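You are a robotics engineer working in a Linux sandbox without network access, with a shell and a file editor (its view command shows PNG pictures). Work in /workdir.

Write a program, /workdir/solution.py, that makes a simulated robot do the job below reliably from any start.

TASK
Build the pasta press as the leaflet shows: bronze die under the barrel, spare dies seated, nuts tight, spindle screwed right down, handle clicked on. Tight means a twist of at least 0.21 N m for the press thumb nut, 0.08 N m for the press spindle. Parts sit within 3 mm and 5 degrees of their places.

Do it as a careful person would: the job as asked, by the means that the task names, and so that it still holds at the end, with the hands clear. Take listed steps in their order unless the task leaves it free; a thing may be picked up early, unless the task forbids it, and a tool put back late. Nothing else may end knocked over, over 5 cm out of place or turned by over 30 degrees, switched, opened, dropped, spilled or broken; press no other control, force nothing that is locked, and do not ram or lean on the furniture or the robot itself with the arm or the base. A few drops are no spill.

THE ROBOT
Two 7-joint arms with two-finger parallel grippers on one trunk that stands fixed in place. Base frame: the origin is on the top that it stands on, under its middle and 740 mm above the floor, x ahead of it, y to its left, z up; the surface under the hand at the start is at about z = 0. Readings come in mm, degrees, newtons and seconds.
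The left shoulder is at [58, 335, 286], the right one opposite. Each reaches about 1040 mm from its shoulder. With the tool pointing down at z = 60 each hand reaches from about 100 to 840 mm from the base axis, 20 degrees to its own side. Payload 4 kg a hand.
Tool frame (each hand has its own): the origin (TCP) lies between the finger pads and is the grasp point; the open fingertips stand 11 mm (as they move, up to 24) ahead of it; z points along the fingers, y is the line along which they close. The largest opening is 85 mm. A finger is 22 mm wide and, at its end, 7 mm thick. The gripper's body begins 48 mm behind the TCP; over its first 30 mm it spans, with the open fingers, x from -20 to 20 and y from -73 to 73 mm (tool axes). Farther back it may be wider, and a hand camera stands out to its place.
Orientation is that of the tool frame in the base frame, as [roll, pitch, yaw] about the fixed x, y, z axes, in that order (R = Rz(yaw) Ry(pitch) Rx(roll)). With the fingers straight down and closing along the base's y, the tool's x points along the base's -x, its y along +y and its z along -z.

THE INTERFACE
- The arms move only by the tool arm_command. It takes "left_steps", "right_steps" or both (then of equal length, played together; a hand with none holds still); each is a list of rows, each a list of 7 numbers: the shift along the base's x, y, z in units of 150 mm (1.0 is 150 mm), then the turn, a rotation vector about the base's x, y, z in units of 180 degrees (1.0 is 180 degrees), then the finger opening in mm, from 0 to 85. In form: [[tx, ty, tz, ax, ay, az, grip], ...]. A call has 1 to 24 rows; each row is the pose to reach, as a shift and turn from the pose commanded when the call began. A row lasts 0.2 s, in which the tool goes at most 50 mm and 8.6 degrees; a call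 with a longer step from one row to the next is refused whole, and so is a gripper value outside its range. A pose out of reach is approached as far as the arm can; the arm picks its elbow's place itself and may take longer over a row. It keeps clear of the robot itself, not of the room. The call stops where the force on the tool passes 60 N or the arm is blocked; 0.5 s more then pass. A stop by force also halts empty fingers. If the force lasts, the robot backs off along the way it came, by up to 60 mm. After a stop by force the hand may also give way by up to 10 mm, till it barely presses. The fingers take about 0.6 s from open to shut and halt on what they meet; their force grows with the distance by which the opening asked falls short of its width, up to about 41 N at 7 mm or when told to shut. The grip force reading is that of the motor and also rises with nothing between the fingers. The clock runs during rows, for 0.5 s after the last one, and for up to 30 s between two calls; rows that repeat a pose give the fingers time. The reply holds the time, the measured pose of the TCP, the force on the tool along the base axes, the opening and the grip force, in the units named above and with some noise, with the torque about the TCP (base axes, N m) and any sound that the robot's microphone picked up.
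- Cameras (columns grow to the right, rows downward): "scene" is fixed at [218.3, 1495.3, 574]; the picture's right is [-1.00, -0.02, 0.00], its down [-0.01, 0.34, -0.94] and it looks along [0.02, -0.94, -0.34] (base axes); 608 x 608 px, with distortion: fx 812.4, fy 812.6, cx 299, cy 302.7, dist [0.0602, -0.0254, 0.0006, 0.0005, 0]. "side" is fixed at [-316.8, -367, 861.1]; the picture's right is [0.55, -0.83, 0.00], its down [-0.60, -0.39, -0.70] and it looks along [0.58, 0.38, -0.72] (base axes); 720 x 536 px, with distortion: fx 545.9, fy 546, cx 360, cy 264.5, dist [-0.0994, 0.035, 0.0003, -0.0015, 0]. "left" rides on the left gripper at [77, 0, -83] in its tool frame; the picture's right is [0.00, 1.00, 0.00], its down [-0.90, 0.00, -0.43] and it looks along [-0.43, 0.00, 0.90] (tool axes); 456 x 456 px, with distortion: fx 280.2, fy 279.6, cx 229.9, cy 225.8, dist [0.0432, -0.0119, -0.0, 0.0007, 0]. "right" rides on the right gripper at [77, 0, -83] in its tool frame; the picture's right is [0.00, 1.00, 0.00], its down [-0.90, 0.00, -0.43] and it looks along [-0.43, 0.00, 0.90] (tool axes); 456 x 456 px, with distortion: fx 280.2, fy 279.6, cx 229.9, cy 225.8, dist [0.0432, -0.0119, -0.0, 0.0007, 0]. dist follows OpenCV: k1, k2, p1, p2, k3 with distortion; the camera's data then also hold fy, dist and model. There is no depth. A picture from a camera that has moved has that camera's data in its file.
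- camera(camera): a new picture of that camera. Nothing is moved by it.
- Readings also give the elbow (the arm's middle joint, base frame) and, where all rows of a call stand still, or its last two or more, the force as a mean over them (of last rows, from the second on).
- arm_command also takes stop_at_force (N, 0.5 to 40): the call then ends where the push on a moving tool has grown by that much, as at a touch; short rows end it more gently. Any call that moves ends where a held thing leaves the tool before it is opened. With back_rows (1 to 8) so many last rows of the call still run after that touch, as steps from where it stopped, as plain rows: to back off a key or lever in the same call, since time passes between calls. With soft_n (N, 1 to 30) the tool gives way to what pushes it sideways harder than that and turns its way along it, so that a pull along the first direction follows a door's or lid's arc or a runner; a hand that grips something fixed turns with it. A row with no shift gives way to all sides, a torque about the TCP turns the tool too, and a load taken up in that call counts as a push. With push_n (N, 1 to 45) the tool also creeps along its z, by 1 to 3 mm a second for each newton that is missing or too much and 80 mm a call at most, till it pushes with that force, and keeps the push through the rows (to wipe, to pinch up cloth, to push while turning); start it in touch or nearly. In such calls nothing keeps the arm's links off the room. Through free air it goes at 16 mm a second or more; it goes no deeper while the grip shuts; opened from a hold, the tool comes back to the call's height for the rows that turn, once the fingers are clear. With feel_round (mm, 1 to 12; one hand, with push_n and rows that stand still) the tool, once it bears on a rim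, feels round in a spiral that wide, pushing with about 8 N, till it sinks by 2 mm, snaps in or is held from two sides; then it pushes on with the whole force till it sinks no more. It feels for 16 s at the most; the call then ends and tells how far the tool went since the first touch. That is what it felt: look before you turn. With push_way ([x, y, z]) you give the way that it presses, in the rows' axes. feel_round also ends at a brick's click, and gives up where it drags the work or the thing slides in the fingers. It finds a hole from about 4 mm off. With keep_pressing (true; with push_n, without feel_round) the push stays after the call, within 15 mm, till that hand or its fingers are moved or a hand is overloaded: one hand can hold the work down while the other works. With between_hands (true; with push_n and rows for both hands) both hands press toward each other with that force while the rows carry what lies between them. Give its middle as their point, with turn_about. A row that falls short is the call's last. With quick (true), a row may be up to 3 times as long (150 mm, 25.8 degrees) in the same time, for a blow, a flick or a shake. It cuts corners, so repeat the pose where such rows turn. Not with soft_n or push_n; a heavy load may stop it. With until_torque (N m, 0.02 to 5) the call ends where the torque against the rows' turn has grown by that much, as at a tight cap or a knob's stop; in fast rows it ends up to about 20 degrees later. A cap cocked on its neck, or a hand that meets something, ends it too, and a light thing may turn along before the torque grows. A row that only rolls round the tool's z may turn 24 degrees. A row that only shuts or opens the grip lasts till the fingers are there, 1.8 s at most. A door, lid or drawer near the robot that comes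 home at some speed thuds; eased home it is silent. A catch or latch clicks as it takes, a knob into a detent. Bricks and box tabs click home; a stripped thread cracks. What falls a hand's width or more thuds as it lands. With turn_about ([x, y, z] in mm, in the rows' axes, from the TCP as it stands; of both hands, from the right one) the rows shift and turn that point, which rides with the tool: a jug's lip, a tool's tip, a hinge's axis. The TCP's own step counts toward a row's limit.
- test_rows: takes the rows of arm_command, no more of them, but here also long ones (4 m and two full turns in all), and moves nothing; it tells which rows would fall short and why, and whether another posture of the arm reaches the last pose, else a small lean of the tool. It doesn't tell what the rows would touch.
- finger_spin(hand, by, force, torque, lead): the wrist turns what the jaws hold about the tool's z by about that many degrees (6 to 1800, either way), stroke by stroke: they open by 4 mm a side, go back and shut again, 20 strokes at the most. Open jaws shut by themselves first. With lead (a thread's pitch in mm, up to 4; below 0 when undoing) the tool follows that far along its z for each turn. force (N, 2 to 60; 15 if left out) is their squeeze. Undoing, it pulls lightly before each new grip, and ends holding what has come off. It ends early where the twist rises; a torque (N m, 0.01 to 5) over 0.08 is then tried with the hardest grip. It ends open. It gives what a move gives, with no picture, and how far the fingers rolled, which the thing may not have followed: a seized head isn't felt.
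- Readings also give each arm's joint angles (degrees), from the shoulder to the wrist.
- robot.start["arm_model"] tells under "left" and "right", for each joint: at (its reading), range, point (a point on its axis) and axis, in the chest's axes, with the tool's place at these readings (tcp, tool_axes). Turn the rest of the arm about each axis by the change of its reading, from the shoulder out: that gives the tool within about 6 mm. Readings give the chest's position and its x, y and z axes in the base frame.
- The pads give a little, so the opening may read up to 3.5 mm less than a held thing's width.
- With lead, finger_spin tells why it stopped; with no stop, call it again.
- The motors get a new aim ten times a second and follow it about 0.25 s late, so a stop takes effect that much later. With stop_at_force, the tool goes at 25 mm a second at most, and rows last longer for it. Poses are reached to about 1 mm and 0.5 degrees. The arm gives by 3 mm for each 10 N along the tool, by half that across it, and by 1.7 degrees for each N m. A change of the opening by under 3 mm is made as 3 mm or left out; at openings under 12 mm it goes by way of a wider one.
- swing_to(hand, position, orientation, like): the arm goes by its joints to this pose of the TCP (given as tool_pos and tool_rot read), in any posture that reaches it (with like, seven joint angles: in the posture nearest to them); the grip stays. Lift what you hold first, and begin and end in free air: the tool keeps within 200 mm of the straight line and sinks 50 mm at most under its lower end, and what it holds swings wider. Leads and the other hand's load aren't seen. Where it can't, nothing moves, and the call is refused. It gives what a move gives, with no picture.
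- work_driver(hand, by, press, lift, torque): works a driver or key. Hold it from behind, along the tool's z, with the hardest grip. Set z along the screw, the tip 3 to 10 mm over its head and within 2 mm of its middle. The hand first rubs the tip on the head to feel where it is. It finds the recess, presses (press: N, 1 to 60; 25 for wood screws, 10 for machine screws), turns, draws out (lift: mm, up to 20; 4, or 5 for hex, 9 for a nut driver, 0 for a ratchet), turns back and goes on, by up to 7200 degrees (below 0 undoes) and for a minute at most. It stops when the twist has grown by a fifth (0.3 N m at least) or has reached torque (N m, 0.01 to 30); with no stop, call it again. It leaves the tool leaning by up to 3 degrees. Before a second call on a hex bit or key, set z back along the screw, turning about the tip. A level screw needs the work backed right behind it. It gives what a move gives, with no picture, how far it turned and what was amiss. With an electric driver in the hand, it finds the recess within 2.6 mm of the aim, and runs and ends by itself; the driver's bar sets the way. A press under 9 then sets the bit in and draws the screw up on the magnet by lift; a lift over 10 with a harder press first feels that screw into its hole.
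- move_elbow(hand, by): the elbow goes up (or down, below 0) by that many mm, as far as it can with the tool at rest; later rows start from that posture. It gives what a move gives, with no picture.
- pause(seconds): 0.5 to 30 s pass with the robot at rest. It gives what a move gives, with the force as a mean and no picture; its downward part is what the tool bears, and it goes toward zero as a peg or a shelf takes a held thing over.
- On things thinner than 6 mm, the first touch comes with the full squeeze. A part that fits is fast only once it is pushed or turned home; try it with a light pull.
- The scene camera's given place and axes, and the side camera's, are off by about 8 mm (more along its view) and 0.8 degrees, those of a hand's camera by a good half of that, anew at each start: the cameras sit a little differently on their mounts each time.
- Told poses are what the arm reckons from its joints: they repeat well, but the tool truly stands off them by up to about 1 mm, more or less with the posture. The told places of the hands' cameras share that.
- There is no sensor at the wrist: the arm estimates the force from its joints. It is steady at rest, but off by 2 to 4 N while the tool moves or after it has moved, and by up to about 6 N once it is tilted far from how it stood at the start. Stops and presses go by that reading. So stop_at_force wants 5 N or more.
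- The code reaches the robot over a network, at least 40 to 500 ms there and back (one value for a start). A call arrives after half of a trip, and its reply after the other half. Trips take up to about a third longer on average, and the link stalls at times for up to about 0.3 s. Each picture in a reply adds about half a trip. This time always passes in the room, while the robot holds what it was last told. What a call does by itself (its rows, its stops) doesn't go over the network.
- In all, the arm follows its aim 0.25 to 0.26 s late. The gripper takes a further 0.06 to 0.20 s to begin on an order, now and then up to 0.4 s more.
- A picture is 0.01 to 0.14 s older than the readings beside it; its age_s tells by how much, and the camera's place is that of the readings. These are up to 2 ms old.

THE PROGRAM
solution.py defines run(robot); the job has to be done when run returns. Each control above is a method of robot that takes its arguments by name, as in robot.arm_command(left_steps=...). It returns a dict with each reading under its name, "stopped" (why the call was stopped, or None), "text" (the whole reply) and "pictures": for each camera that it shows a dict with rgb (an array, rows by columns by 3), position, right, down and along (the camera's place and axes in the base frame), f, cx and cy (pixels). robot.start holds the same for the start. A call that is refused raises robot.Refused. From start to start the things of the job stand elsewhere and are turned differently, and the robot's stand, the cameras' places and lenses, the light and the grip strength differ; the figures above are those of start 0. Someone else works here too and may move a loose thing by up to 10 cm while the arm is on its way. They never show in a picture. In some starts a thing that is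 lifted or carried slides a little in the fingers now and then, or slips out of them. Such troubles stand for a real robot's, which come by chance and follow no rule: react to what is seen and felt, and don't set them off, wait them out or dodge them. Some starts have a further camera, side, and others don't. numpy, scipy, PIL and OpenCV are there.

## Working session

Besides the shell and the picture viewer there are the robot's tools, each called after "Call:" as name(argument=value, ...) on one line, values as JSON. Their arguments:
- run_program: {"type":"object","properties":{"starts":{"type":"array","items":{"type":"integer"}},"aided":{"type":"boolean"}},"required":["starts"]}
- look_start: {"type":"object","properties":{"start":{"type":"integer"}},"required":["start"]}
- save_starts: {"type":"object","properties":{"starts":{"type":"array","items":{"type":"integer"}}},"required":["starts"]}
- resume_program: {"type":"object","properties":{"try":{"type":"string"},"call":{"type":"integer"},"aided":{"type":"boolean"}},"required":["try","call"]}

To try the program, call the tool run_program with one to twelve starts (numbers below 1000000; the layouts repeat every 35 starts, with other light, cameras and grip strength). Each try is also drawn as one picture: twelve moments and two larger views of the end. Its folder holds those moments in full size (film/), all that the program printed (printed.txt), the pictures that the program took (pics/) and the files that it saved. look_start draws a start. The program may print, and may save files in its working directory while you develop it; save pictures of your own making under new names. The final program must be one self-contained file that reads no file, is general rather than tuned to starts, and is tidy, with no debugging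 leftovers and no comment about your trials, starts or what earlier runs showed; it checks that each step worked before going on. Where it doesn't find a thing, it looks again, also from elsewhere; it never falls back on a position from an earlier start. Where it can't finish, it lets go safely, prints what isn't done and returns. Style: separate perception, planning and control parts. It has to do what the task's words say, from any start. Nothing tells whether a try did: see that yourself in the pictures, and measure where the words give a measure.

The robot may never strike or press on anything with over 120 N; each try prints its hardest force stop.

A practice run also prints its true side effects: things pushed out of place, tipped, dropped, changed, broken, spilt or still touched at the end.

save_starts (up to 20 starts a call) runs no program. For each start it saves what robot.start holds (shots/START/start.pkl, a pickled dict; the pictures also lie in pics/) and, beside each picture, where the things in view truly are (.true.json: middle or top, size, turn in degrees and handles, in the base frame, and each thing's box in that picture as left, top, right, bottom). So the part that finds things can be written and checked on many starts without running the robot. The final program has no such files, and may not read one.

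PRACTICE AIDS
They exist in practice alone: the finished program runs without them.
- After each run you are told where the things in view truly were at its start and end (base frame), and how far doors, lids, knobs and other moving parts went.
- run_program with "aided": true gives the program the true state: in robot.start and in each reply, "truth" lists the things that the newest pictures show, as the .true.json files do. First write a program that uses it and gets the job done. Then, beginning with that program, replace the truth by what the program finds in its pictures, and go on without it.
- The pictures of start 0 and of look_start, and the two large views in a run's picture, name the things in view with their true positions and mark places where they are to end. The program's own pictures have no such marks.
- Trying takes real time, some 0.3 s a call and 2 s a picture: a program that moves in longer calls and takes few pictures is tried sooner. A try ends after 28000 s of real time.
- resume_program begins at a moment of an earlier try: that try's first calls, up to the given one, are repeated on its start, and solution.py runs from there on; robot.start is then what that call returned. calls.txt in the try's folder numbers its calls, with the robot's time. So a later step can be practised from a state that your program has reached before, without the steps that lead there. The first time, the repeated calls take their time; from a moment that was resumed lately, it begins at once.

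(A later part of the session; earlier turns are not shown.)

View /workdir/view/m1.png

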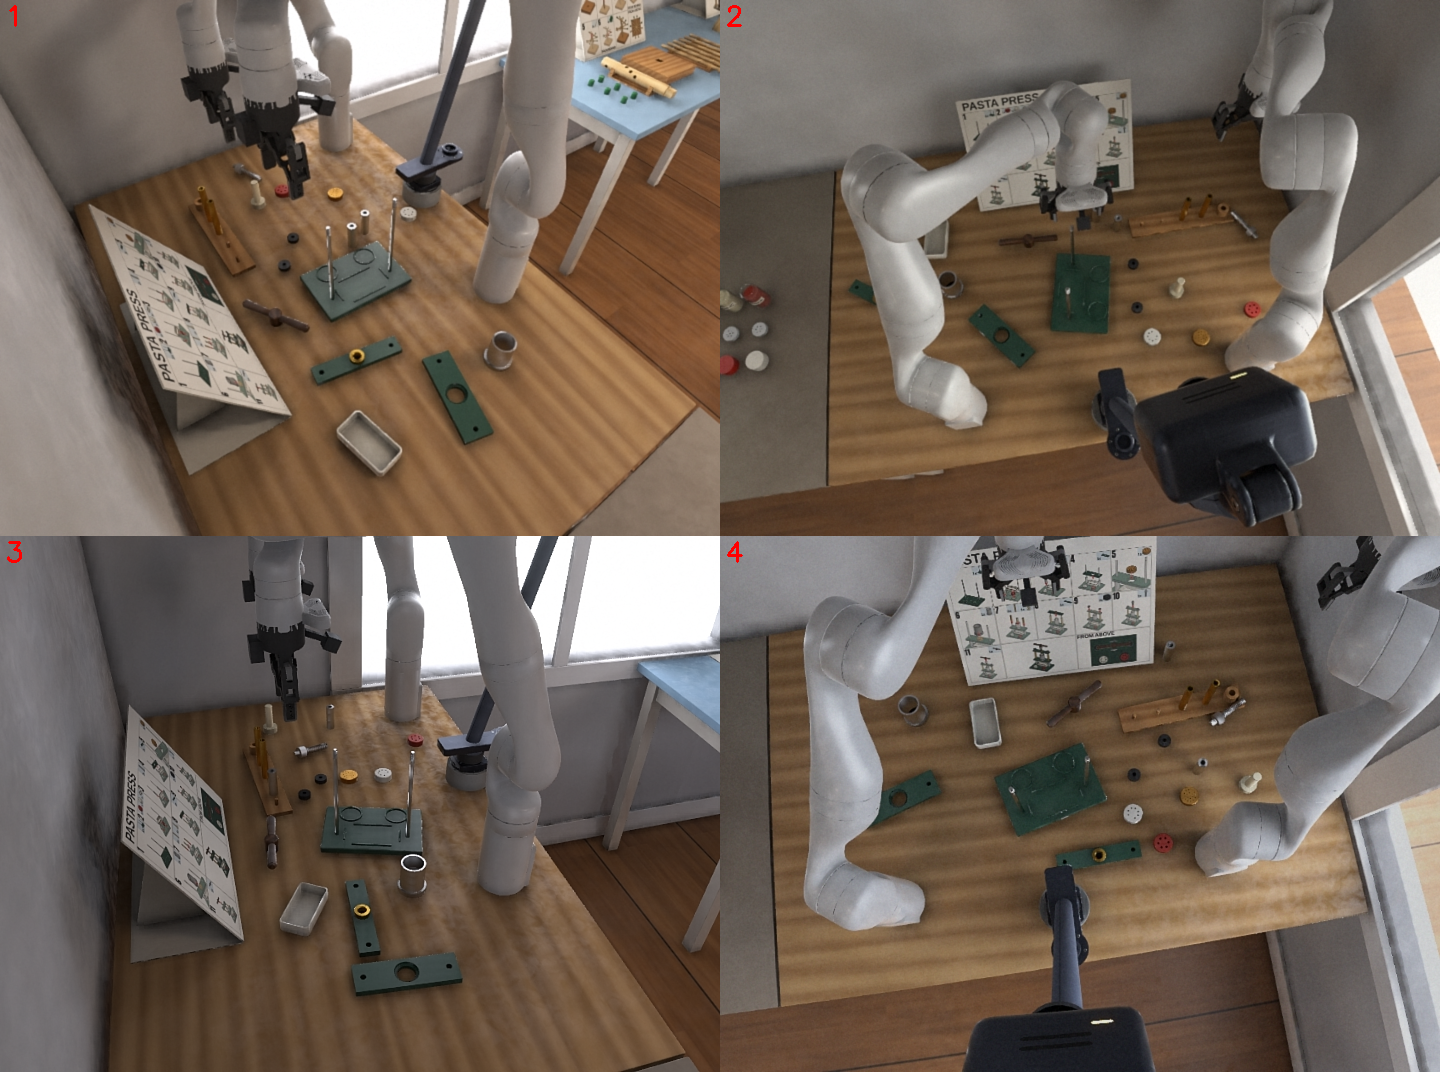

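View /workdir/view/m2.png

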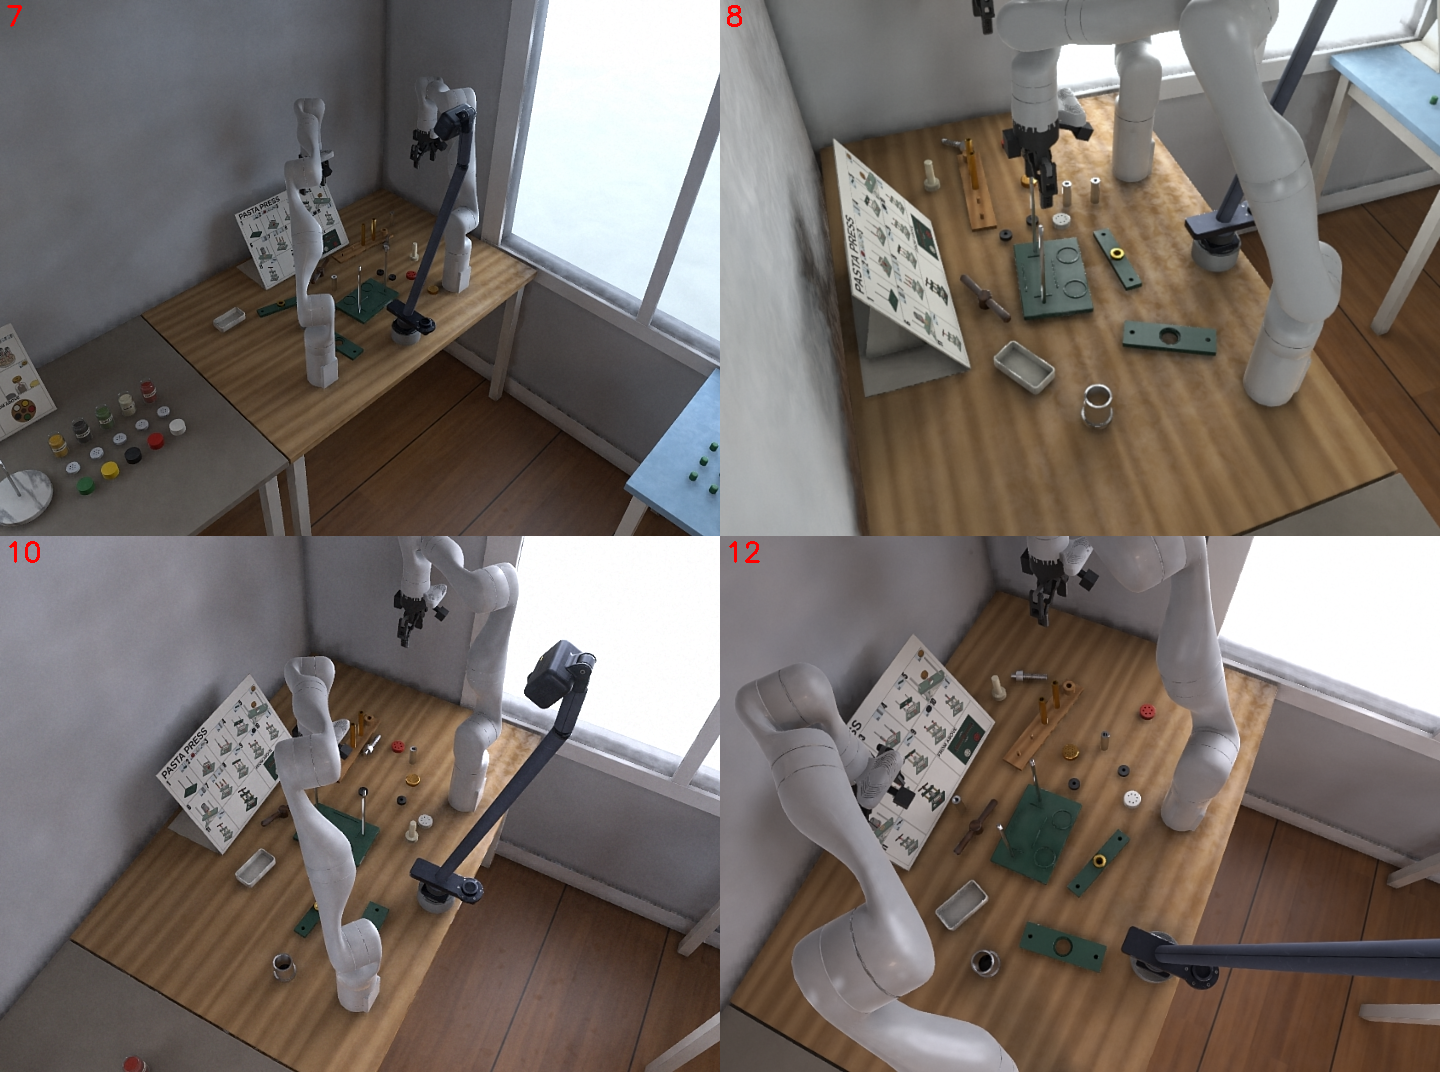

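```bash
cd /workdir; cat > dev/lay2.py <<'E'
import json,glob,pickle,sys
import numpy as np
def truth(s):
    T={}
    for f in glob.glob(f'/workdir/shots/{s}/pics/*.true.json'):
        for t in json.load(open(f))['things']:
            T[(t['name'],tuple(t['centre']))]=t
    return [T[k] for k in sorted(T)]
if __name__=='__main__':
    names={}
    for s in range(35):
        T=truth(s)
        for t in T: names.setdefault(t['name'],[]).append(t)
        f=lambda n:[ (int(t['centre'][0]),int(t['centre'][1]),int(t['centre'][2]),int(t['yaw']),t['tilt']) for t in T if t['name']==n]
        print(s,len(T),'base',f('pasta press base'),'spin',f('press spindle'),'short',[a[2::2] for a in f('short press column')],'long',[a[2::2] for a in f('long press column')])
    for n,L in names.items():
        c=np.array([t['centre'] for t in L]); print(n,len(L),c.min(0),c.max(0),set(tuple(t['size']) for t in L),set(t['tilt'] for t in L))
E
python3 dev/lay2.py
```

```text
0 16 base [(279, 235, 110, 12, 0)] spin [(435, -244, 52, -90, 0)] short [(31, 0), (31, 0)] long [(60, 0), (60, 0)]
1 16 base [(303, 150, 110, -1, 0)] spin [(341, -327, 12, 30, 84)] short [(31, 0), (31, 0)] long [(60, 0), (60, 0)]
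2 16 base [(291, 24, 110, -13, 0)] spin [(405, -433, 15, -74, 92)] short [(31, 0), (31, 0)] long [(60, 0), (60, 0)]
3 16 base [(265, 139, 110, -17, 0)] spin [(334, -191, 12, -72, 84)] short [(31, 0), (41, 0)] long [(60, 0), (60, 0)]
4 16 base [(249, -6, 110, 104, 0)] spin [(361, -415, 16, 80, 93)] short [(31, 0), (31, 0)] long [(60, 0), (60, 0)]
5 16 base [(332, 38, 110, -90, 0)] spin [(376, -231, 12, 64, 84)] short [(31, 0), (10, 90)] long [(60, 0), (60, 0)]
6 16 base [(282, 188, 110, -90, 0)] spin [(434, -309, 12, 166, 84)] short [(31, 0), (31, 0)] long [(60, 0), (60, 0)]
7 16 base [(215, -26, 110, 96, 0)] spin [(406, -323, 15, -149, 92)] short [(31, 0), (31, 0)] long [(60, 0), (60, 0)]
8 16 base [(352, -45, 110, -100, 0)] spin [(441, -556, 12, -128, 84)] short [(31, 0), (31, 0)] long [(60, 0), (60, 0)]
9 16 base [(357, 46, 110, -96, 0)] spin [(315, -383, 12, -115, 84)] short [(31, 0), (31, 0)] long [(60, 0), (60, 0)]
10 16 base [(325, -45, 110, -179, 0)] spin [(389, -382, 12, -29, 84)] short [(31, 0), (31, 0)] long [(60, 0), (60, 0)]
11 16 base [(329, 60, 110, -89, 0)] spin [(301, -351, 12, -162, 84)] short [(31, 0), (31, 0)] long [(60, 0), (60, 0)]
12 16 base [(342, -149, 110, -89, 0)] spin [(548, -529, 12, -93, 84)] short [(31, 0), (31, 0)] long [(60, 0), (60, 0)]
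13 16 base [(293, 141, 110, 0, 0)] spin [(277, -318, 12, 22, 84)] short [(31, 0), (31, 0)] long [(60, 0), (60, 0)]
14 16 base [(353, 85, 110, 11, 0)] spin [(399, -312, 16, -122, 93)] short [(31, 0), (31, 0)] long [(60, 0), (60, 0)]
15 16 base [(211, 138, 110, -99, 0)] spin [(349, -217, 12, -18, 84)] short [(31, 0), (31, 0)] long [(60, 0), (60, 0)]
16 16 base [(282, 88, 110, -90, 0)] spin [(466, -192, 12, 103, 84)] short [(31, 0), (31, 0)] long [(60, 0), (60, 0)]
17 16 base [(342, 60, 110, -90, 0)] spin [(372, -205, 12, -168, 84)] short [(31, 0), (31, 0)] long [(60, 0), (60, 0)]
18 16 base [(259, 150, 110, 19, 0)] spin [(373, -292, 12, 160, 84)] short [(31, 0), (31, 0)] long [(60, 0), (60, 0)]
19 16 base [(332, 138, 110, -90, 0)] spin [(333, -255, 12, -102, 84)] short [(31, 0), (31, 0)] long [(60, 0), (60, 0)]
20 16 base [(319, -38, 110, -67, 0)] spin [(525, -344, 12, 13, 84)] short [(31, 0), (31, 0)] long [(60, 0), (60, 0)]
21 16 base [(264, 54, 110, -89, 0)] spin [(310, -279, 12, -127, 84)] short [(31, 0), (31, 0)] long [(60, 0), (60, 0)]
22 16 base [(201, -57, 110, 109, 0)] spin [(485, -554, 12, -58, 84)] short [(31, 0), (31, 0)] long [(60, 0), (60, 0)]
23 16 base [(297, 149, 110, -5, 0)] spin [(322, -326, 12, -162, 84)] short [(31, 0), (31, 0)] long [(60, 0), (60, 0)]
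24 16 base [(272, 84, 110, -86, 0)] spin [(304, -319, 12, -38, 84)] short [(31, 0), (31, 0)] long [(60, 0), (60, 0)]
25 16 base [(206, -19, 110, 175, 0)] spin [(369, -449, 12, 86, 84)] short [(31, 0), (31, 0)] long [(60, 0), (60, 0)]
26 16 base [(263, 48, 110, -87, 0)] spin [(351, -364, 12, -48, 84)] short [(31, 0), (31, 0)] long [(60, 0), (60, 0)]
27 16 base [(290, -164, 110, 79, 0)] spin [(387, -588, 12, -29, 84)] short [(31, 0), (31, 0)] long [(60, 0), (60, 0)]
28 16 base [(284, 46, 110, -101, 0)] spin [(297, -440, 12, 136, 84)] short [(31, 0), (31, 0)] long [(60, 0), (60, 0)]
29 16 base [(211, 121, 110, 115, 0)] spin [(506, -348, 12, -68, 84)] short [(31, 0), (31, 0)] long [(60, 0), (60, 0)]
30 16 base [(312, 184, 110, -84, 0)] spin [(312, -355, 12, 93, 84)] short [(31, 0), (31, 0)] long [(60, 0), (60, 0)]
31 16 base [(369, 43, 110, -82, 0)] spin [(350, -482, 12, -108, 84)] short [(31, 0), (31, 0)] long [(60, 0), (60, 0)]
32 16 base [(344, -44, 110, -87, 0)] spin [(563, -402, 12, -9, 84)] short [(31, 0), (31, 0)] long [(60, 0), (60, 0)]
33 16 base [(208, 174, 110, -175, 0)] spin [(530, -263, 12, 78, 84)] short [(31, 0), (31, 0)] long [(60, 0), (60, 0)]
34 16 base [(282, -12, 110, -90, 0)] spin [(411, -503, 12, -74, 84)] short [(31, 0), (31, 0)] long [(60, 0), (60, 0)]
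bronze die 35 [  63. -455.    8.] [358. -52.   8.] {(40.0, 40.0, 15.0)} {0}
catch dish 35 [131.  66.  12.] [622. 554.  12.] {(106.0, 56.0, 24.0)} {0}
die plate 35 [32. 56.  6.] [378. 507.   6.] {(176.0, 56.0, 12.0)} {0}
long press column 70 [ 374. -473.   60.] [496. -40.  60.] {(16.0, 15.0, 100.0)} {0}
pasta press base 35 [ 201. -164.  110.] [369. 235. 110.] {(204.0, 138.0, 220.0)} {0}
press barrel 35 [113. 152.  32.] [539. 601.  32.] {(54.0, 53.0, 64.0)} {0}
press bridge 35 [  70. -142.   11.] [544. 598.  11.] {(176.0, 36.0, 22.0)} {0}
press piston 35 [  -1. -483.   38.] [630. 150.  38.] {(36.0, 36.0, 75.0)} {0}
press spindle 35 [ 277. -588.   12.] [ 563. -191.   52.] {(28.0, 28.0, 96.0)} {0, 84, 93, 92}
press thumb nut 70 [ 187. -387.    8.] [507.  48.   8.] {(28.0, 27.0, 15.0)} {0}
red die 35 [  69. -600.    8.] [321. -67.   8.] {(40.0, 40.0, 15.0)} {0}
short press column 70 [ 127. -648.   10.] [618. 264.  41.] {(20.0, 19.0, 62.0)} {0, 90}
white die 35 [  78. -314.    8.] [280. 165.   8.] {(40.0, 40.0, 15.0)} {0}
```

Call:
look_start(start=4)

```text
time_s: 0.0
left_tool_pos: [542.6, -22.9, 292.4]
left_tool_rot: [180.0, -0.1, 180.0]
left_ft_force: [0.0, 0.0, 0.0]
left_wrist_torque: [0.0, 0.0, 0.0]
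left_finger_gap: 85.1
left_finger_force: 0.0
left_joint angles: [34.9, 42.5, -3.1, 46.5, 2.1, 91.1, 142.9]
left_elbow: [296.0, 172.0, 595.9]
right_tool_pos: [408.0, -552.1, 354.6]
right_tool_rot: [-180.0, -0.1, 180.0]
right_ft_force: [0.0, 0.0, 0.0]
right_wrist_torque: [0.0, 0.0, 0.0]
right_finger_gap: 85.1
right_finger_force: 0.0
right_joint angles: [-13.0, 14.2, 26.4, 82.4, -6.2, 85.0, -140.7]
right_elbow: [162.0, -360.0, 693.1]
chest position: [-0.0, 0.1, 285.7]
chest axes: [[1.0, 0.0004, 0.0], [-0.0004, 1.0, 0.0], [0.0, 0.0, 1.0]]
pictures: runs/003_start4/pics/000_scene.png, runs/003_start4/pics/000_right.png, runs/003_start4/pics/000_left.png, runs/003_start4/pics/000_side.png
```

```bash
cd /workdir; cat > dev/lib0.py <<'E'
import numpy as np, cv2, pickle
from scipy.spatial.transform import Rotation as Rot
def rpy(r): return Rot.from_euler('xyz',r,degrees=True)
DOWN=rpy([180,0,180])
def Rz(a): return Rot.from_euler('z',a,degrees=True)
def Ry(a): return Rot.from_euler('y',a,degrees=True)
def Rx(a): return Rot.from_euler('x',a,degrees=True)
CAMP=np.array([77.,0,-83])
class Bot:
    def __init__(s,robot):
        s.r=robot; s.last=robot.start; s.grip={h:min(85,robot.start[h+'_finger_gap']) for h in('left','right')}; s.n=0; s.log=[]
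    def pose(s,h): return np.array(s.last[h+'_tool_pos'],float),rpy(s.last[h+'_tool_rot'])
    def move(s,h,p=None,R=None,g=None,step=45,astep=8,hold=1,**kw):
        p0,R0=s.pose(h)
        p=p0 if p is None else np.array(p,float); R=R0 if R is None else R
        if g is not None: s.grip[h]=g
        while True:
            p0,R0=s.pose(h)
            d=p-p0; rv=(R*R0.inv()).as_rotvec(degrees=True)
            n=int(max(1,np.ceil(np.linalg.norm(d)/step),np.ceil(np.linalg.norm(rv)/astep)))
            m=min(n,24-hold)
            rows=[list(d*(i+1)/n/150)+list(rv*(i+1)/n/180)+[s.grip[h]] for i in range(m)]
            rows+= [rows[-1]]*hold
            s.last=s.r.arm_command(**{h+'_steps':[[float(x) for x in r] for r in rows]},**kw)
            if m==n or s.last['stopped']: break
        print(h,'->',np.round(p,1),'at',s.last[h+'_tool_pos'],s.last[h+'_tool_rot'],'F',s.last[h+'_ft_force'],'gap',s.last[h+'_finger_gap'],'stop',s.last['stopped'],list(s.last.get('pictures',{})),flush=True)
        return s.last
    def pic(s,c,tag=''):
        r=s.r.camera(camera=c); s.last={**s.last,**r}
        p=r['pictures'][c]
        s.log.append(dict(tag=tag,cam=c,pic=p,truth=r.get('truth'),read={k:v for k,v in r.items() if k not in('pictures','truth')}))
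        return p
    def save(s): pickle.dump(s.log,open('log.pkl','wb'))
E
cat dev/lib0.py > solution.py; cat >> solution.py <<'E'
def run(robot):
    b=Bot(robot)
    print(robot.start.get('truth'))
    R=Ry(-28)*DOWN
    al=R.apply([-0.43,0,0.9])
    b.move('right',[435,-350,300])
    for tgt,dist in [([640,150,120],330),([660,270,150],200),([660,150,150],200),([660,30,150],200),([600,270,70],200),([600,150,70],200),([600,30,70],200)]:
        cp=np.array(tgt)-dist*al
        p=cp-R.apply(CAMP)
        r=b.move('left',p,R)
        b.pic('left')
    print(r['text'])
    print(r.keys())
    print(robot.test_rows(left_steps=[[0,0,0,0,0,0.9,85],[0,-3,0,0,0,0,85],[6,0,0,0,0,0,85]]))
    b.save()
E
```

```text
(no output)
```

Call:
run_program(starts=[0], aided=true)

```text
start 0: the program ran to its end; ended at 16 s after 16 calls; force stops 0; side effects: none; picture: runs/004_start0/film.png
truly, at the start (base frame, mm): pasta press base middle [279.0, 235.0, 110.0], turned 12.0 degrees; catch dish middle [452.0, 554.0, 12.0], turned -158.0 degrees; white die middle [172.0, 53.0, 8.0], turned 157.0 degrees; red die middle [276.0, -182.0, 8.0], turned 151.0 degrees; short press column middle [357.0, -165.0, 31.0], turned -69.0 degrees; long press column middle [435.0, -132.0, 60.0], turned -90.0 degrees; short press column middle [501.0, -102.0, 31.0], turned 87.0 degrees; long press column middle [435.0, -187.0, 60.0], turned -90.0 degrees; die plate middle [336.0, 416.0, 6.0], turned -145.0 degrees; bronze die middle [86.0, -101.0, 8.0], turned -117.0 degrees; press barrel middle [158.0, 520.0, 32.0], turned 127.0 degrees; press piston middle [630.0, -215.0, 38.0], turned 50.0 degrees; press bridge middle [510.0, 393.0, 11.0], turned -83.0 degrees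; press thumb nut middle [254.0, -12.0, 8.0], turned -3.0 degrees; press thumb nut middle [342.0, -101.0, 8.0], turned -179.0 degrees; press spindle middle [435.0, -244.0, 52.0], turned -90.0 degrees
truly, at the end (base frame, mm): pasta press base middle [279.0, 235.0, 110.0], turned 12.0 degrees; catch dish middle [452.0, 554.0, 12.0], turned -158.0 degrees; white die middle [172.0, 53.0, 8.0], turned 157.0 degrees; red die middle [276.0, -182.0, 8.0], turned 151.0 degrees; short press column middle [357.0, -165.0, 31.0], turned -69.0 degrees; long press column middle [435.0, -132.0, 60.0], turned -90.0 degrees; short press column middle [501.0, -102.0, 31.0], turned 87.0 degrees; long press column middle [435.0, -187.0, 60.0], turned -90.0 degrees; die plate middle [336.0, 416.0, 6.0], turned -145.0 degrees; bronze die middle [86.0, -101.0, 8.0], turned -117.0 degrees; press barrel middle [158.0, 520.0, 32.0], turned 127.0 degrees; press piston middle [630.0, -215.0, 38.0], turned 50.0 degrees; press bridge middle [510.0, 393.0, 11.0], turned -83.0 degrees; press thumb nut middle [254.0, -12.0, 8.0], turned -3.0 degrees; press thumb nut middle [342.0, -101.0, 8.0], turned -179.0 degrees; press spindle middle [435.0, -244.0, 52.0], turned -90.0 degrees
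o clear posture reaches the last pose from here)', 'left hand would fall short': 'row 1, 2, 3 (row 1: joint 6 at its end (1 is at the shoulder); short by 1.0 mm and 20.0 degrees; no clear posture reaches the last pose from here)', 'truth': [{'name': 'pasta press base', 'centre': [279.0, 235.0, 110.0], 'size': [204.0, 138.0, 220.0], 'yaw': 12.0, 'tilt': 0, 'foot_top_z': [0.0, 220.0]}, {'name': 'catch dish', 'centre': [452.0, 554.0, 12.0], 'size': [106.0, 56.0, 24.0], 'yaw': -158.0, 'tilt': 0, 'foot_top_z': [0.0, 24.0]}, {'name': 'white die', 'centre': [172.0, 53.0, 8.0], 'size': [40.0, 40.0, 15.0], 'yaw': 157.0, 'tilt': 0, 'foot_top_z': [0.0, 15.0]}, {'name': 'red die', 'centre': [276.0, -182.0, 8.0], 'size': [40.0, 40.0, 15.0], 'yaw': 151.0, 'tilt': 0, 'foot_top_z': [0.0, 15.0]}, {'name': 'short press column', 'centre': [357.0, -165.0, 31.0], 'size': [20.0, 19.0, 62.0], 'yaw': -69.0, 'tilt': 0, 'foot_top_z': [0.0, 62.0]}, {'name': 'long press column', 'centre': [435.0, -132.0, 60.0], 'size': [16.0, 15.0, 100.0], 'yaw': -90.0, 'tilt': 0, 'foot_top_z': [10.0, 110.0]}, {'name': 'short press column', 'centre': [501.0, -102.0, 31.0], 'size': [20.0, 19.0, 62.0], 'yaw': 87.0, 'tilt': 0, 'foot_top_z': [0.0, 62.0]}, {'name': 'long press column', 'centre': [435.0, -187.0, 60.0], 'size': [16.0, 15.0, 100.0], 'yaw': -90.0, 'tilt': 0, 'foot_top_z': [10.0, 110.0]}, {'name': 'die plate', 'centre': [336.0, 416.0, 6.0], 'size': [176.0, 56.0, 12.0], 'yaw': -145.0, 'tilt': 0, 'foot_top_z': [0.0, 12.0]}, {'name': 'bronze die', 'centre': [86.0, -101.0, 8.0], 'size': [40.0, 40.0, 15.0], 'yaw': -117.0, 'tilt': 0, 'foot_top_z': [0.0, 15.0]}, {'name': 'press barrel', 'centre': [158.0, 520.0, 32.0], 'size': [54.0, 53.0, 64.0], 'yaw': 127.0, 'tilt': 0, 'foot_top_z': [0.0, 64.0]}, {'name': 'press piston',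 'centre': [630.0, -215.0, 38.0], 'size': [36.0, 36.0, 75.0], 'yaw': 50.0, 'tilt': 0, 'foot_top_z': [0.0, 75.0]}, {'name': 'press bridge', 'centre': [510.0, 393.0, 11.0], 'size': [176.0, 36.0, 22.0], 'yaw': -83.0, 'tilt': 0, 'foot_top_z': [0.0, 22.0]}, {'name': 'press thumb nut', 'centre': [254.0, -12.0, 8.0], 'size': [28.0, 27.0, 15.0], 'yaw': -3.0, 'tilt': 0, 'foot_top_z': [0.0, 15.0]}, {'name': 'press thumb nut', 'centre': [342.0, -101.0, 8.0], 'size': [28.0, 27.0, 15.0], 'yaw': -179.0, 'tilt': 0, 'foot_top_z': [0.0, 15.0]}, {'name': 'press spindle', 'centre': [435.0, -244.0, 52.0], 'size': [28.0, 28.0, 96.0], 'yaw': -90.0, 'tilt': 0, 'foot_top_z': [4.0, 100.0]}], 'pictures': {}}
```

```bash
cd /workdir; ls runs/004_start0 runs/004_start0/pics; cut -c1-400 runs/004_start0/printed.txt | tail -n +2 | head -50; cat runs/004_start0/calls.txt
```

```text
runs/004_start0:
calls.txt
film
film.png
log.pkl
pics
printed.txt
solution.py

runs/004_start0/pics:
000_left.json
000_left.png
000_right.json
000_right.png
000_scene.json
000_scene.png
000_side.json
000_side.png
003_left.json
003_left.png
006_left.json
006_left.png
008_left.json
008_left.png
010_left.json
010_left.png
013_left.json
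013_left.png
015_left.json
015_left.png
017_left.json
017_left.png
right -> [ 435. -350.  300.] at [434.8, -350.5, 300.4] [179.9, 0.0, 179.9] F [-0.6, 1.4, 0.5] gap 85.1 stop None []
left -> [482.2 150.  278.5] at [481.7, 150.3, 278.7] [-180.0, 28.0, -179.8] F [-0.2, -0.4, 1.0] gap 85.1 stop None []
left -> [606.5 270.  231.4] at [606.9, 270.1, 230.7] [-180.0, 28.1, 179.6] F [0.2, 0.0, 1.4] gap 85.1 stop None []
left -> [606.5 150.  231.4] at [606.9, 149.8, 231.9] [-180.0, 28.0, -179.8] F [-0.1, -0.1, 1.5] gap 85.1 stop None []
left -> [606.5  30.  231.4] at [605.4, 29.9, 231.0] [179.9, 28.0, -179.8] F [1.2, -0.9, 2.0] gap 85.1 stop None []
left -> [546.5 270.  151.4] at [546.9, 270.1, 151.7] [180.0, 27.8, 179.7] F [0.5, 0.9, 1.7] gap 85.1 stop None []
left -> [546.5 150.  151.4] at [546.4, 149.4, 151.6] [-180.0, 28.0, -179.9] F [0.7, -0.8, 1.9] gap 85.1 stop None []
left -> [546.5  30.  151.4] at [546.9, 30.5, 151.3] [-180.0, 28.0, -179.9] F [0.8, -0.6, 1.3] gap 85.1 stop None []
time_s: 15.1
left_tool_pos: [546.9, 30.5, 151.3]
left_tool_rot: [-180.0, 28.0, -179.9]
left_ft_force: [0.8, -0.6, 1.3]
left_wrist_torque: [0.09, 0.17, 0.02]
left_finger_gap: 85.1
left_finger_force: 0.0
left_joint angles: [22.7, 35.9, -28.0, 100.1, 59.6, 41.2, 92.1]
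left_elbow: [287.9, 241.0, 628.2]
right_tool_pos: [434.9, -350.4, 300.1]
right_tool_rot: [180.0, 0.0, 179.9]
right_ft_force: [-0.3, 1.1, 0.9]
right_wrist_torque: [-0.13, -0.09, -0.06]
right_finger_gap: 85.1
right_finger_force: 0.1
right_joint angles: [-30.1, 12.8, -33.2, 95.6, 7.2, 73.8, 175.5]
right_elbow: [134.0, -381.1, 697.0]
left joints allow a turn about the tool's z of: [90.0, -360.0]
chest position: [0.2, 0.1, 286.0]
chest axes: [[1.0, -0.0001, 0.0], [0.0001, 1.0, 0.0], [0.0, 0.0, 1.0]]
dict_keys(['stopped', 'text', 'time_s', 'left_tool_pos', 'left_tool_rot', 'left_ft_force', 'left_wrist_torque', 'left_finger_gap', 'left_finger_force', 'left_joint angles', 'left_elbow', 'right_tool_pos', 'right_tool_rot', 'right_ft_force', 'right_wrist_torque', 'right_finger_gap', 'right_finger_force', 'right_joint angles', 'right_elbow', "left joints allow a turn about the tool's z of", 'chest p
{'stopped': None, 'text': 'left hand would fall short: row 1, 2, 3 (row 1: joint 6 at its end (1 is at the shoulder); short by 1.0 mm and 20.0 degrees; no clear posture reaches the last pose from here)', 'left hand would fall short': 'row 1, 2, 3 (row 1: joint 6 at its end (1 is at the shoulder); short by 1.0 mm and 20.0 degrees; no clear posture reaches the last pose from here)', 'truth': [{'name
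1 1.8 s arm_command
2 3.5 s arm_command
3 3.6 s camera
4 5.6 s arm_command
5 5.7 s camera
6 7.4 s arm_command
7 7.6 s camera
8 9.3 s arm_command
9 9.4 s camera
10 11.7 s arm_command
11 11.9 s camera
12 13.4 s arm_command
13 13.6 s camera
14 15.1 s arm_command
15 15.3 s camera
16 15.5 s test_rows
```

View /workdir/runs/004_start0/film.png

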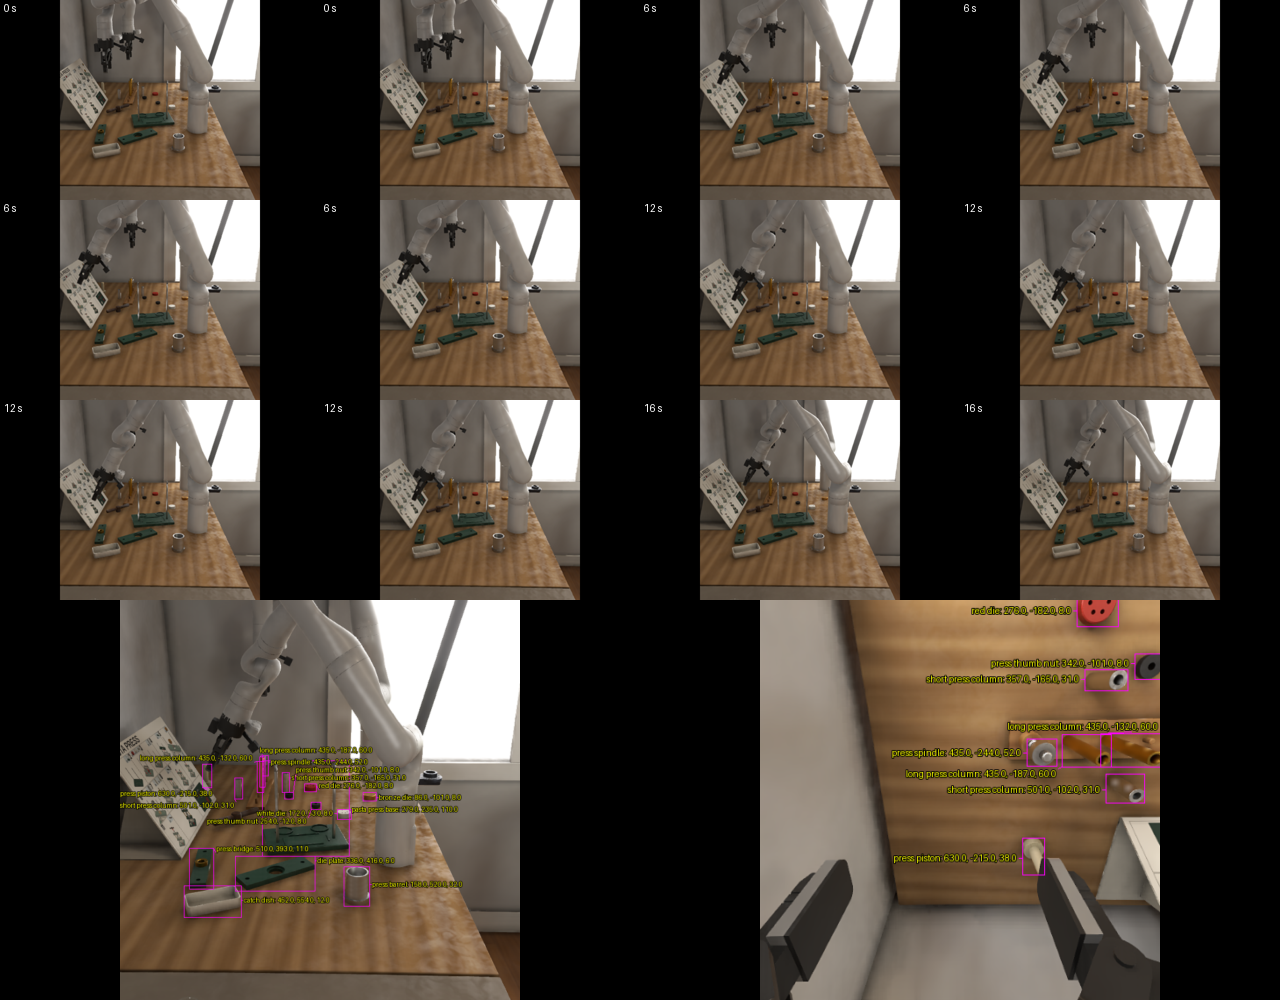

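```bash
cd /workdir; python3 -c "
from PIL import Image
import numpy as np
fs=['006','008','010','013','015','017']
ims=[Image.open(f'runs/004_start0/pics/{f}_left.png').rotate(180) for f in fs]
Image.open('runs/004_start0/pics/003_left.png').rotate(180).resize((1100,1100),Image.LANCZOS).save('view/a.png')
W=Image.new('RGB',(1800,1200))
for i,im in enumerate(ims): W.paste(im.resize((600,600),Image.LANCZOS),((i%3)*600,(i//3)*600))
W.save('view/b.png')
"
```

```text
(no output)
```

View /workdir/view/b.png

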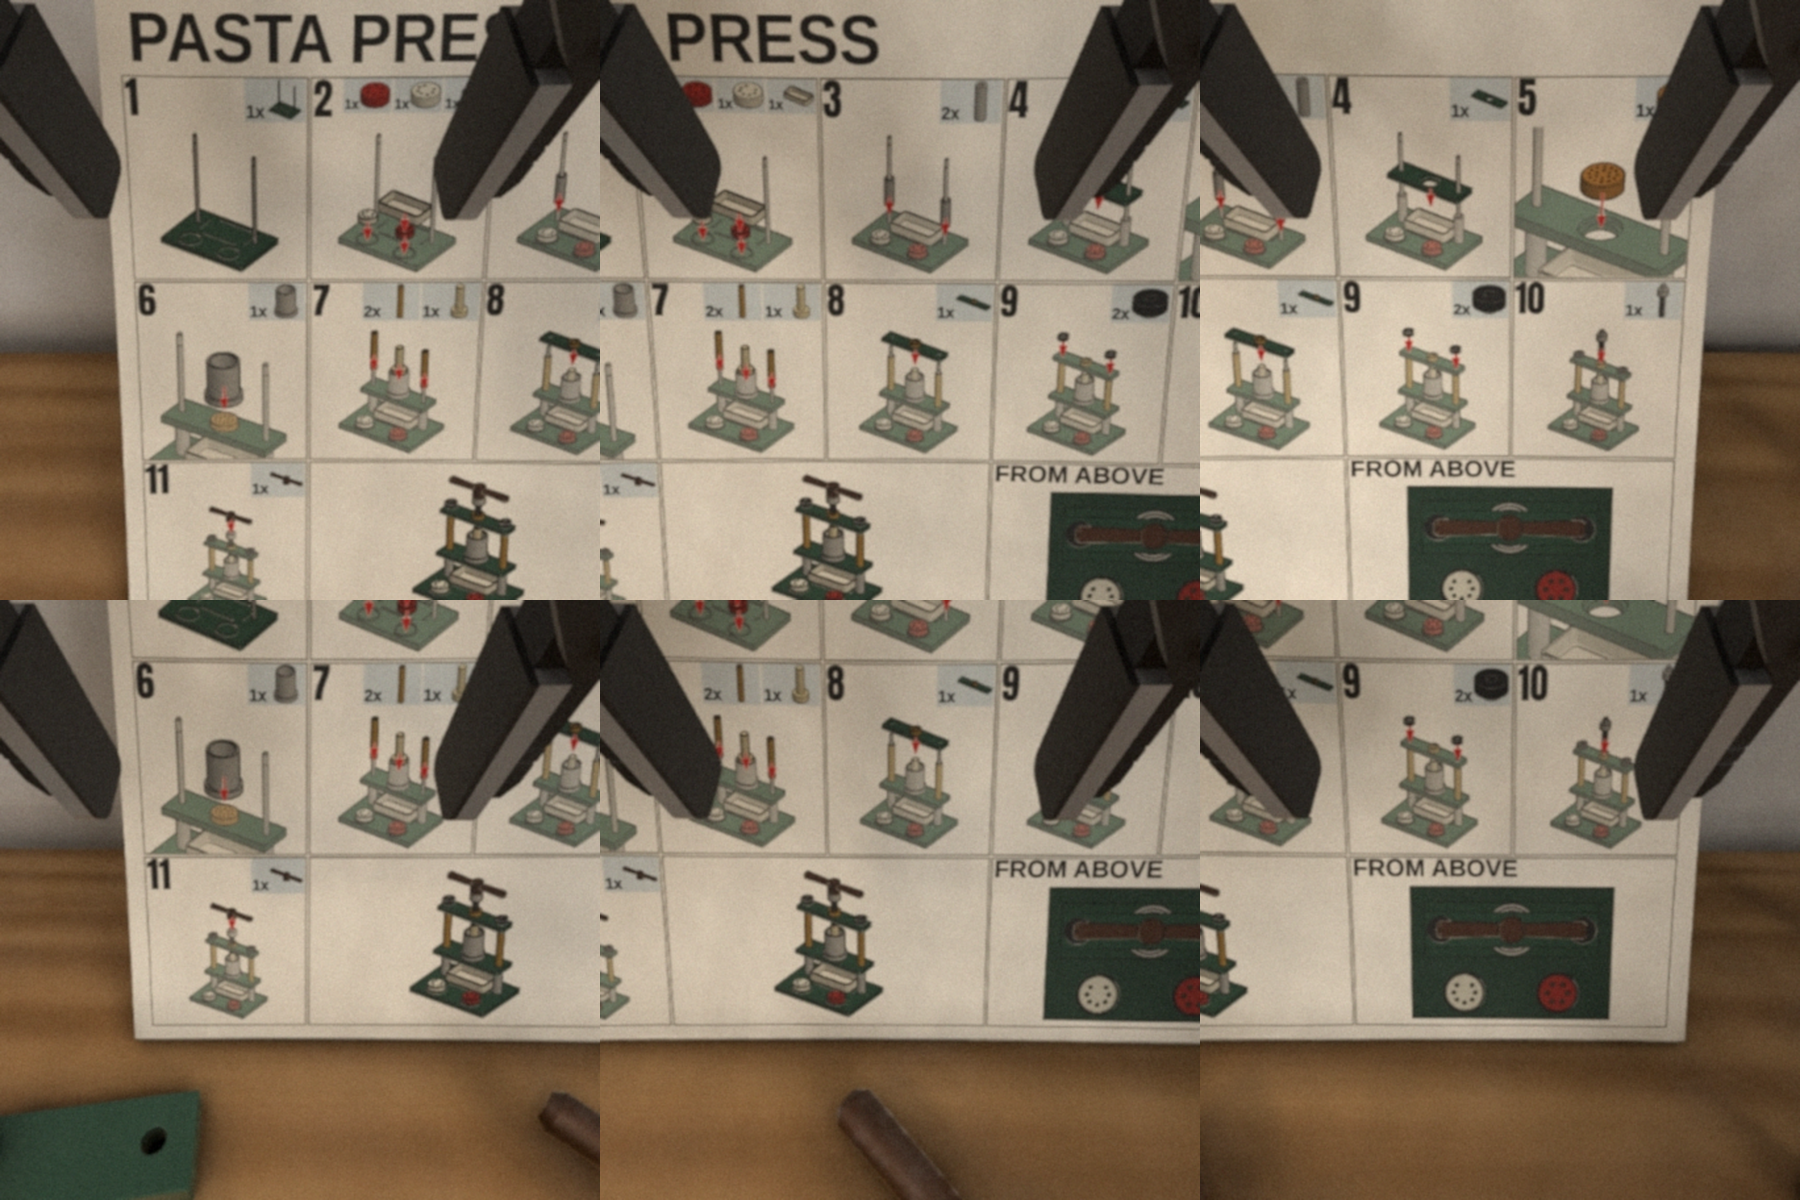

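```bash
cd /workdir; cat > dev/lib0.py <<'E'
import numpy as np, cv2, pickle
from scipy.spatial.transform import Rotation as Rot
def rpy(r): return Rot.from_euler('xyz',r,degrees=True)
def Rz(a): return Rot.from_euler('z',a,degrees=True)
def Ry(a): return Rot.from_euler('y',a,degrees=True)
def Rx(a): return Rot.from_euler('x',a,degrees=True)
def ori(yaw,tilt=0): return Rz(yaw)*Ry(tilt)*Rx(180)
def wrap(a): return (a+180)%360-180
CAMP=np.array([77.,0,-83]); CAMA=np.array([-0.429,0,0.9033])
SH={'left':np.array([58,335,286.]),'right':np.array([58,-335,286.])}
def azim(h,p): return np.degrees(np.arctan2(p[1]-SH[h][1],p[0]-SH[h][0]))
class Bot:
    def __init__(s,robot):
        s.r=robot; s.last=robot.start; s.grip={h:min(85,robot.start[h+'_finger_gap']) for h in('left','right')}; s.log=[]
        s.st={}
        for h in SH:
            p,R=s.pose(h); x=R.apply([1,0,0]); y=R.apply([0,1,0]); z=R.apply([0,0,1])
            yaw=np.degrees(np.arctan2(y[0],-y[1])); tilt=np.degrees(np.arctan2(-x[2],-z[2]))
            j7=robot.start[h+'_joint angles'][6]*(1 if h=='left' else -1)
            rel=wrap(yaw-azim(h,p))
            if abs(rel)>100: rel=rel%360 if j7<0 else rel%360-360
            s.st[h]=[azim(h,p)+rel,tilt]
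    def pose(s,h): return np.array(s.last[h+'_tool_pos'],float),rpy(s.last[h+'_tool_rot'])
    def move(s,h,p=None,yaw=None,tilt=None,g=None,step=45,astep=8,hold=1,**kw):
        p0,R0=s.pose(h); y0,t0=s.st[h]
        p=p0 if p is None else np.array(p,float)
        tilt=t0 if tilt is None else tilt
        if yaw is None: yaw=y0
        else:
            a=azim(h,p-309*ori(yaw,tilt).apply([0,0,1])); yaw=a+wrap(yaw-a)
        if g is not None: s.grip[h]=g
        n=int(max(1,np.ceil(np.linalg.norm(p-p0)/step),np.ceil(np.hypot(yaw-y0,tilt-t0)/astep)))
        path=[(p0+(p-p0)*u,ori(y0+(yaw-y0)*u,t0+(tilt-t0)*u)) for u in np.arange(1,n+1)/n]
        k=min(20,int(170/astep))
        for i in range(0,n,k):
            pc,Rc=s.pose(h)
            rows=[list((q-pc)/150)+list((R*Rc.inv()).as_rotvec(degrees=True)/180)+[s.grip[h]] for q,R in path[i:i+k]]
            rows+=[rows[-1]]*hold
            s.last=s.r.arm_command(**{h+'_steps':[[float(x) for x in r] for r in rows]},**kw)
            if s.last['stopped']: break
        s.st[h]=[yaw,tilt]
        L=s.last
        print(h,np.round(p,1),round(yaw),round(tilt),'err',np.round(s.pose(h)[0]-p,1),round(np.degrees((s.pose(h)[1]*ori(yaw,tilt).inv()).magnitude()),1),'F',L[h+'_ft_force'],'gap',L[h+'_finger_gap'],L[h+'_finger_force'],'J',[round(a) for a in L[h+'_joint angles']],'stop',L['stopped'],flush=True)
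        return s.last
    def look(s,h,tgt,yaw,view,dist,**kw):
        R=ori(yaw,view-25.4); p=np.array(tgt)-dist*R.apply(CAMA)-R.apply(CAMP)
        return s.move(h,p,yaw,view-25.4,**kw)
    def pic(s,c,tag=''):
        r=s.r.camera(camera=c); s.last={**s.last,**r}
        p=r['pictures'][c]
        s.log.append(dict(tag=tag,cam=c,pic=p,truth=r.get('truth'),read={k:v for k,v in s.last.items() if k not in('pictures','truth')}))
        return p
    def save(s): pickle.dump(s.log,open('log.pkl','wb'))
def backp(pic,uv,z):
    K=np.array([[pic['f'],0,pic['cx']],[0,pic['fy'],pic['cy']],[0,0,1]])
    n=cv2.undistortPoints(np.array(uv,float).reshape(-1,1,2),K,np.array(pic['dist']))[:,0]
    d=n[:,:1]*pic['right']+n[:,1:]*pic['down']+pic['along']
    return pic['position']+d*((z-pic['position'][2])/d[:,2:])
E
cat dev/lib0.py > solution.py; cat >> solution.py <<'E'
def run(robot):
    b=Bot(robot)
    T=robot.start['truth']
    def get(n,i=0): return [t for t in T if t['name']==n][i]
    hp=backp(robot.start['pictures']['left'],[[131,139],[72,88],[183,187]],15)
    print(hp)
    hy=np.degrees(np.arctan2(*(hp[2]-hp[1])[[1,0]]))
    b.move('right',[400,-300,330],-90)
    base=np.array(get('pasta press base')['centre'])
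    b.move('left',[400,220,330],-130)
    for yaw in (-130,-78,12,102):
        b.look('left',[base[0],base[1],60],yaw,25,380); b.pic('left','base')
    b.look('left',[base[0],base[1],220],102,0,170); b.pic('left','basetop')
    b.move('left',[279,235,300],102,0);
    b.move('left',[279,420,300],102,0);
    b.look('left',[base[0],base[1],110],102,75,290); b.pic('left','baseside')
    b.move('left',[350,380,330],90,0)
    b.move('right',[330,-50,330],-78,0)
    b.look('right',[base[0],base[1],20],-78,35,230); b.pic('right','baseclose')
    b.move('right',[330,-50,330],-78,0)
    def show(h,name,p,yaw,drop,w):
        o='left' if h=='right' else 'right'; sg=1 if h=='left' else -1
        b.move(h,[p[0],p[1],330],yaw,0,g=min(85,w+25))
        b.move(h,[p[0],p[1],max(p[2]+70,110)]); b.pic(h,name+' above')
        b.move(h,p,step=25); b.move(h,g=0,hold=4); b.pic(h,name+' grip')
        b.move(h,[p[0],p[1],330]); 
        c=np.array([400,0,370.])
        b.move(h,c+[0,0,drop],90*sg,0); b.pic(o,name+' side'); b.pic(h,name+' held')
        for t in (45,85):
            b.move(h,c-drop*ori(90*sg,t).apply([0,0,1]),90*sg,t); b.pic(o,name+' t%d'%t)
        b.move(h,c+[0,0,drop],90*sg,0)
        b.move(h,[p[0],p[1],330],yaw,0); b.move(h,[p[0],p[1],p[2]+30]); b.move(h,p,step=10); b.move(h,g=min(85,w+25),hold=3)
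        b.move(h,[p[0],p[1],330])
    def P(n,z,i=0): c=get(n,i)['centre']; return [c[0],c[1],z]
    b.look('left',[400,0,370],90,90,175)
    show('right','spindle',P('press spindle',92),-90,45,20)
    show('right','die',P('red die',24),0,15,40)
    show('right','nut',P('press thumb nut',24,1),-45,15,28)
    show('right','short',P('short press column',58),-45,30,20)
    show('right','long',P('long press column',104,1),-90,45,16)
    show('right','piston',P('press piston',70),-90,30,16)
    b.move('left',[400,250,400],90,0)
    b.look('right',[400,0,370],-90,90,175)
    show('left','handle',[hp[0][0],hp[0][1],24],hy,12,28)
    show('left','bridge',P('press bridge',22),-83,12,36)
    show('left','plate',P('die plate',20),35,12,56)
    show('left','dish',P('catch dish',24),22,12,56)
    show('left','barrel',P('press barrel',58),60,28,48)
    b.save()
E
```

```text
(no output)
```

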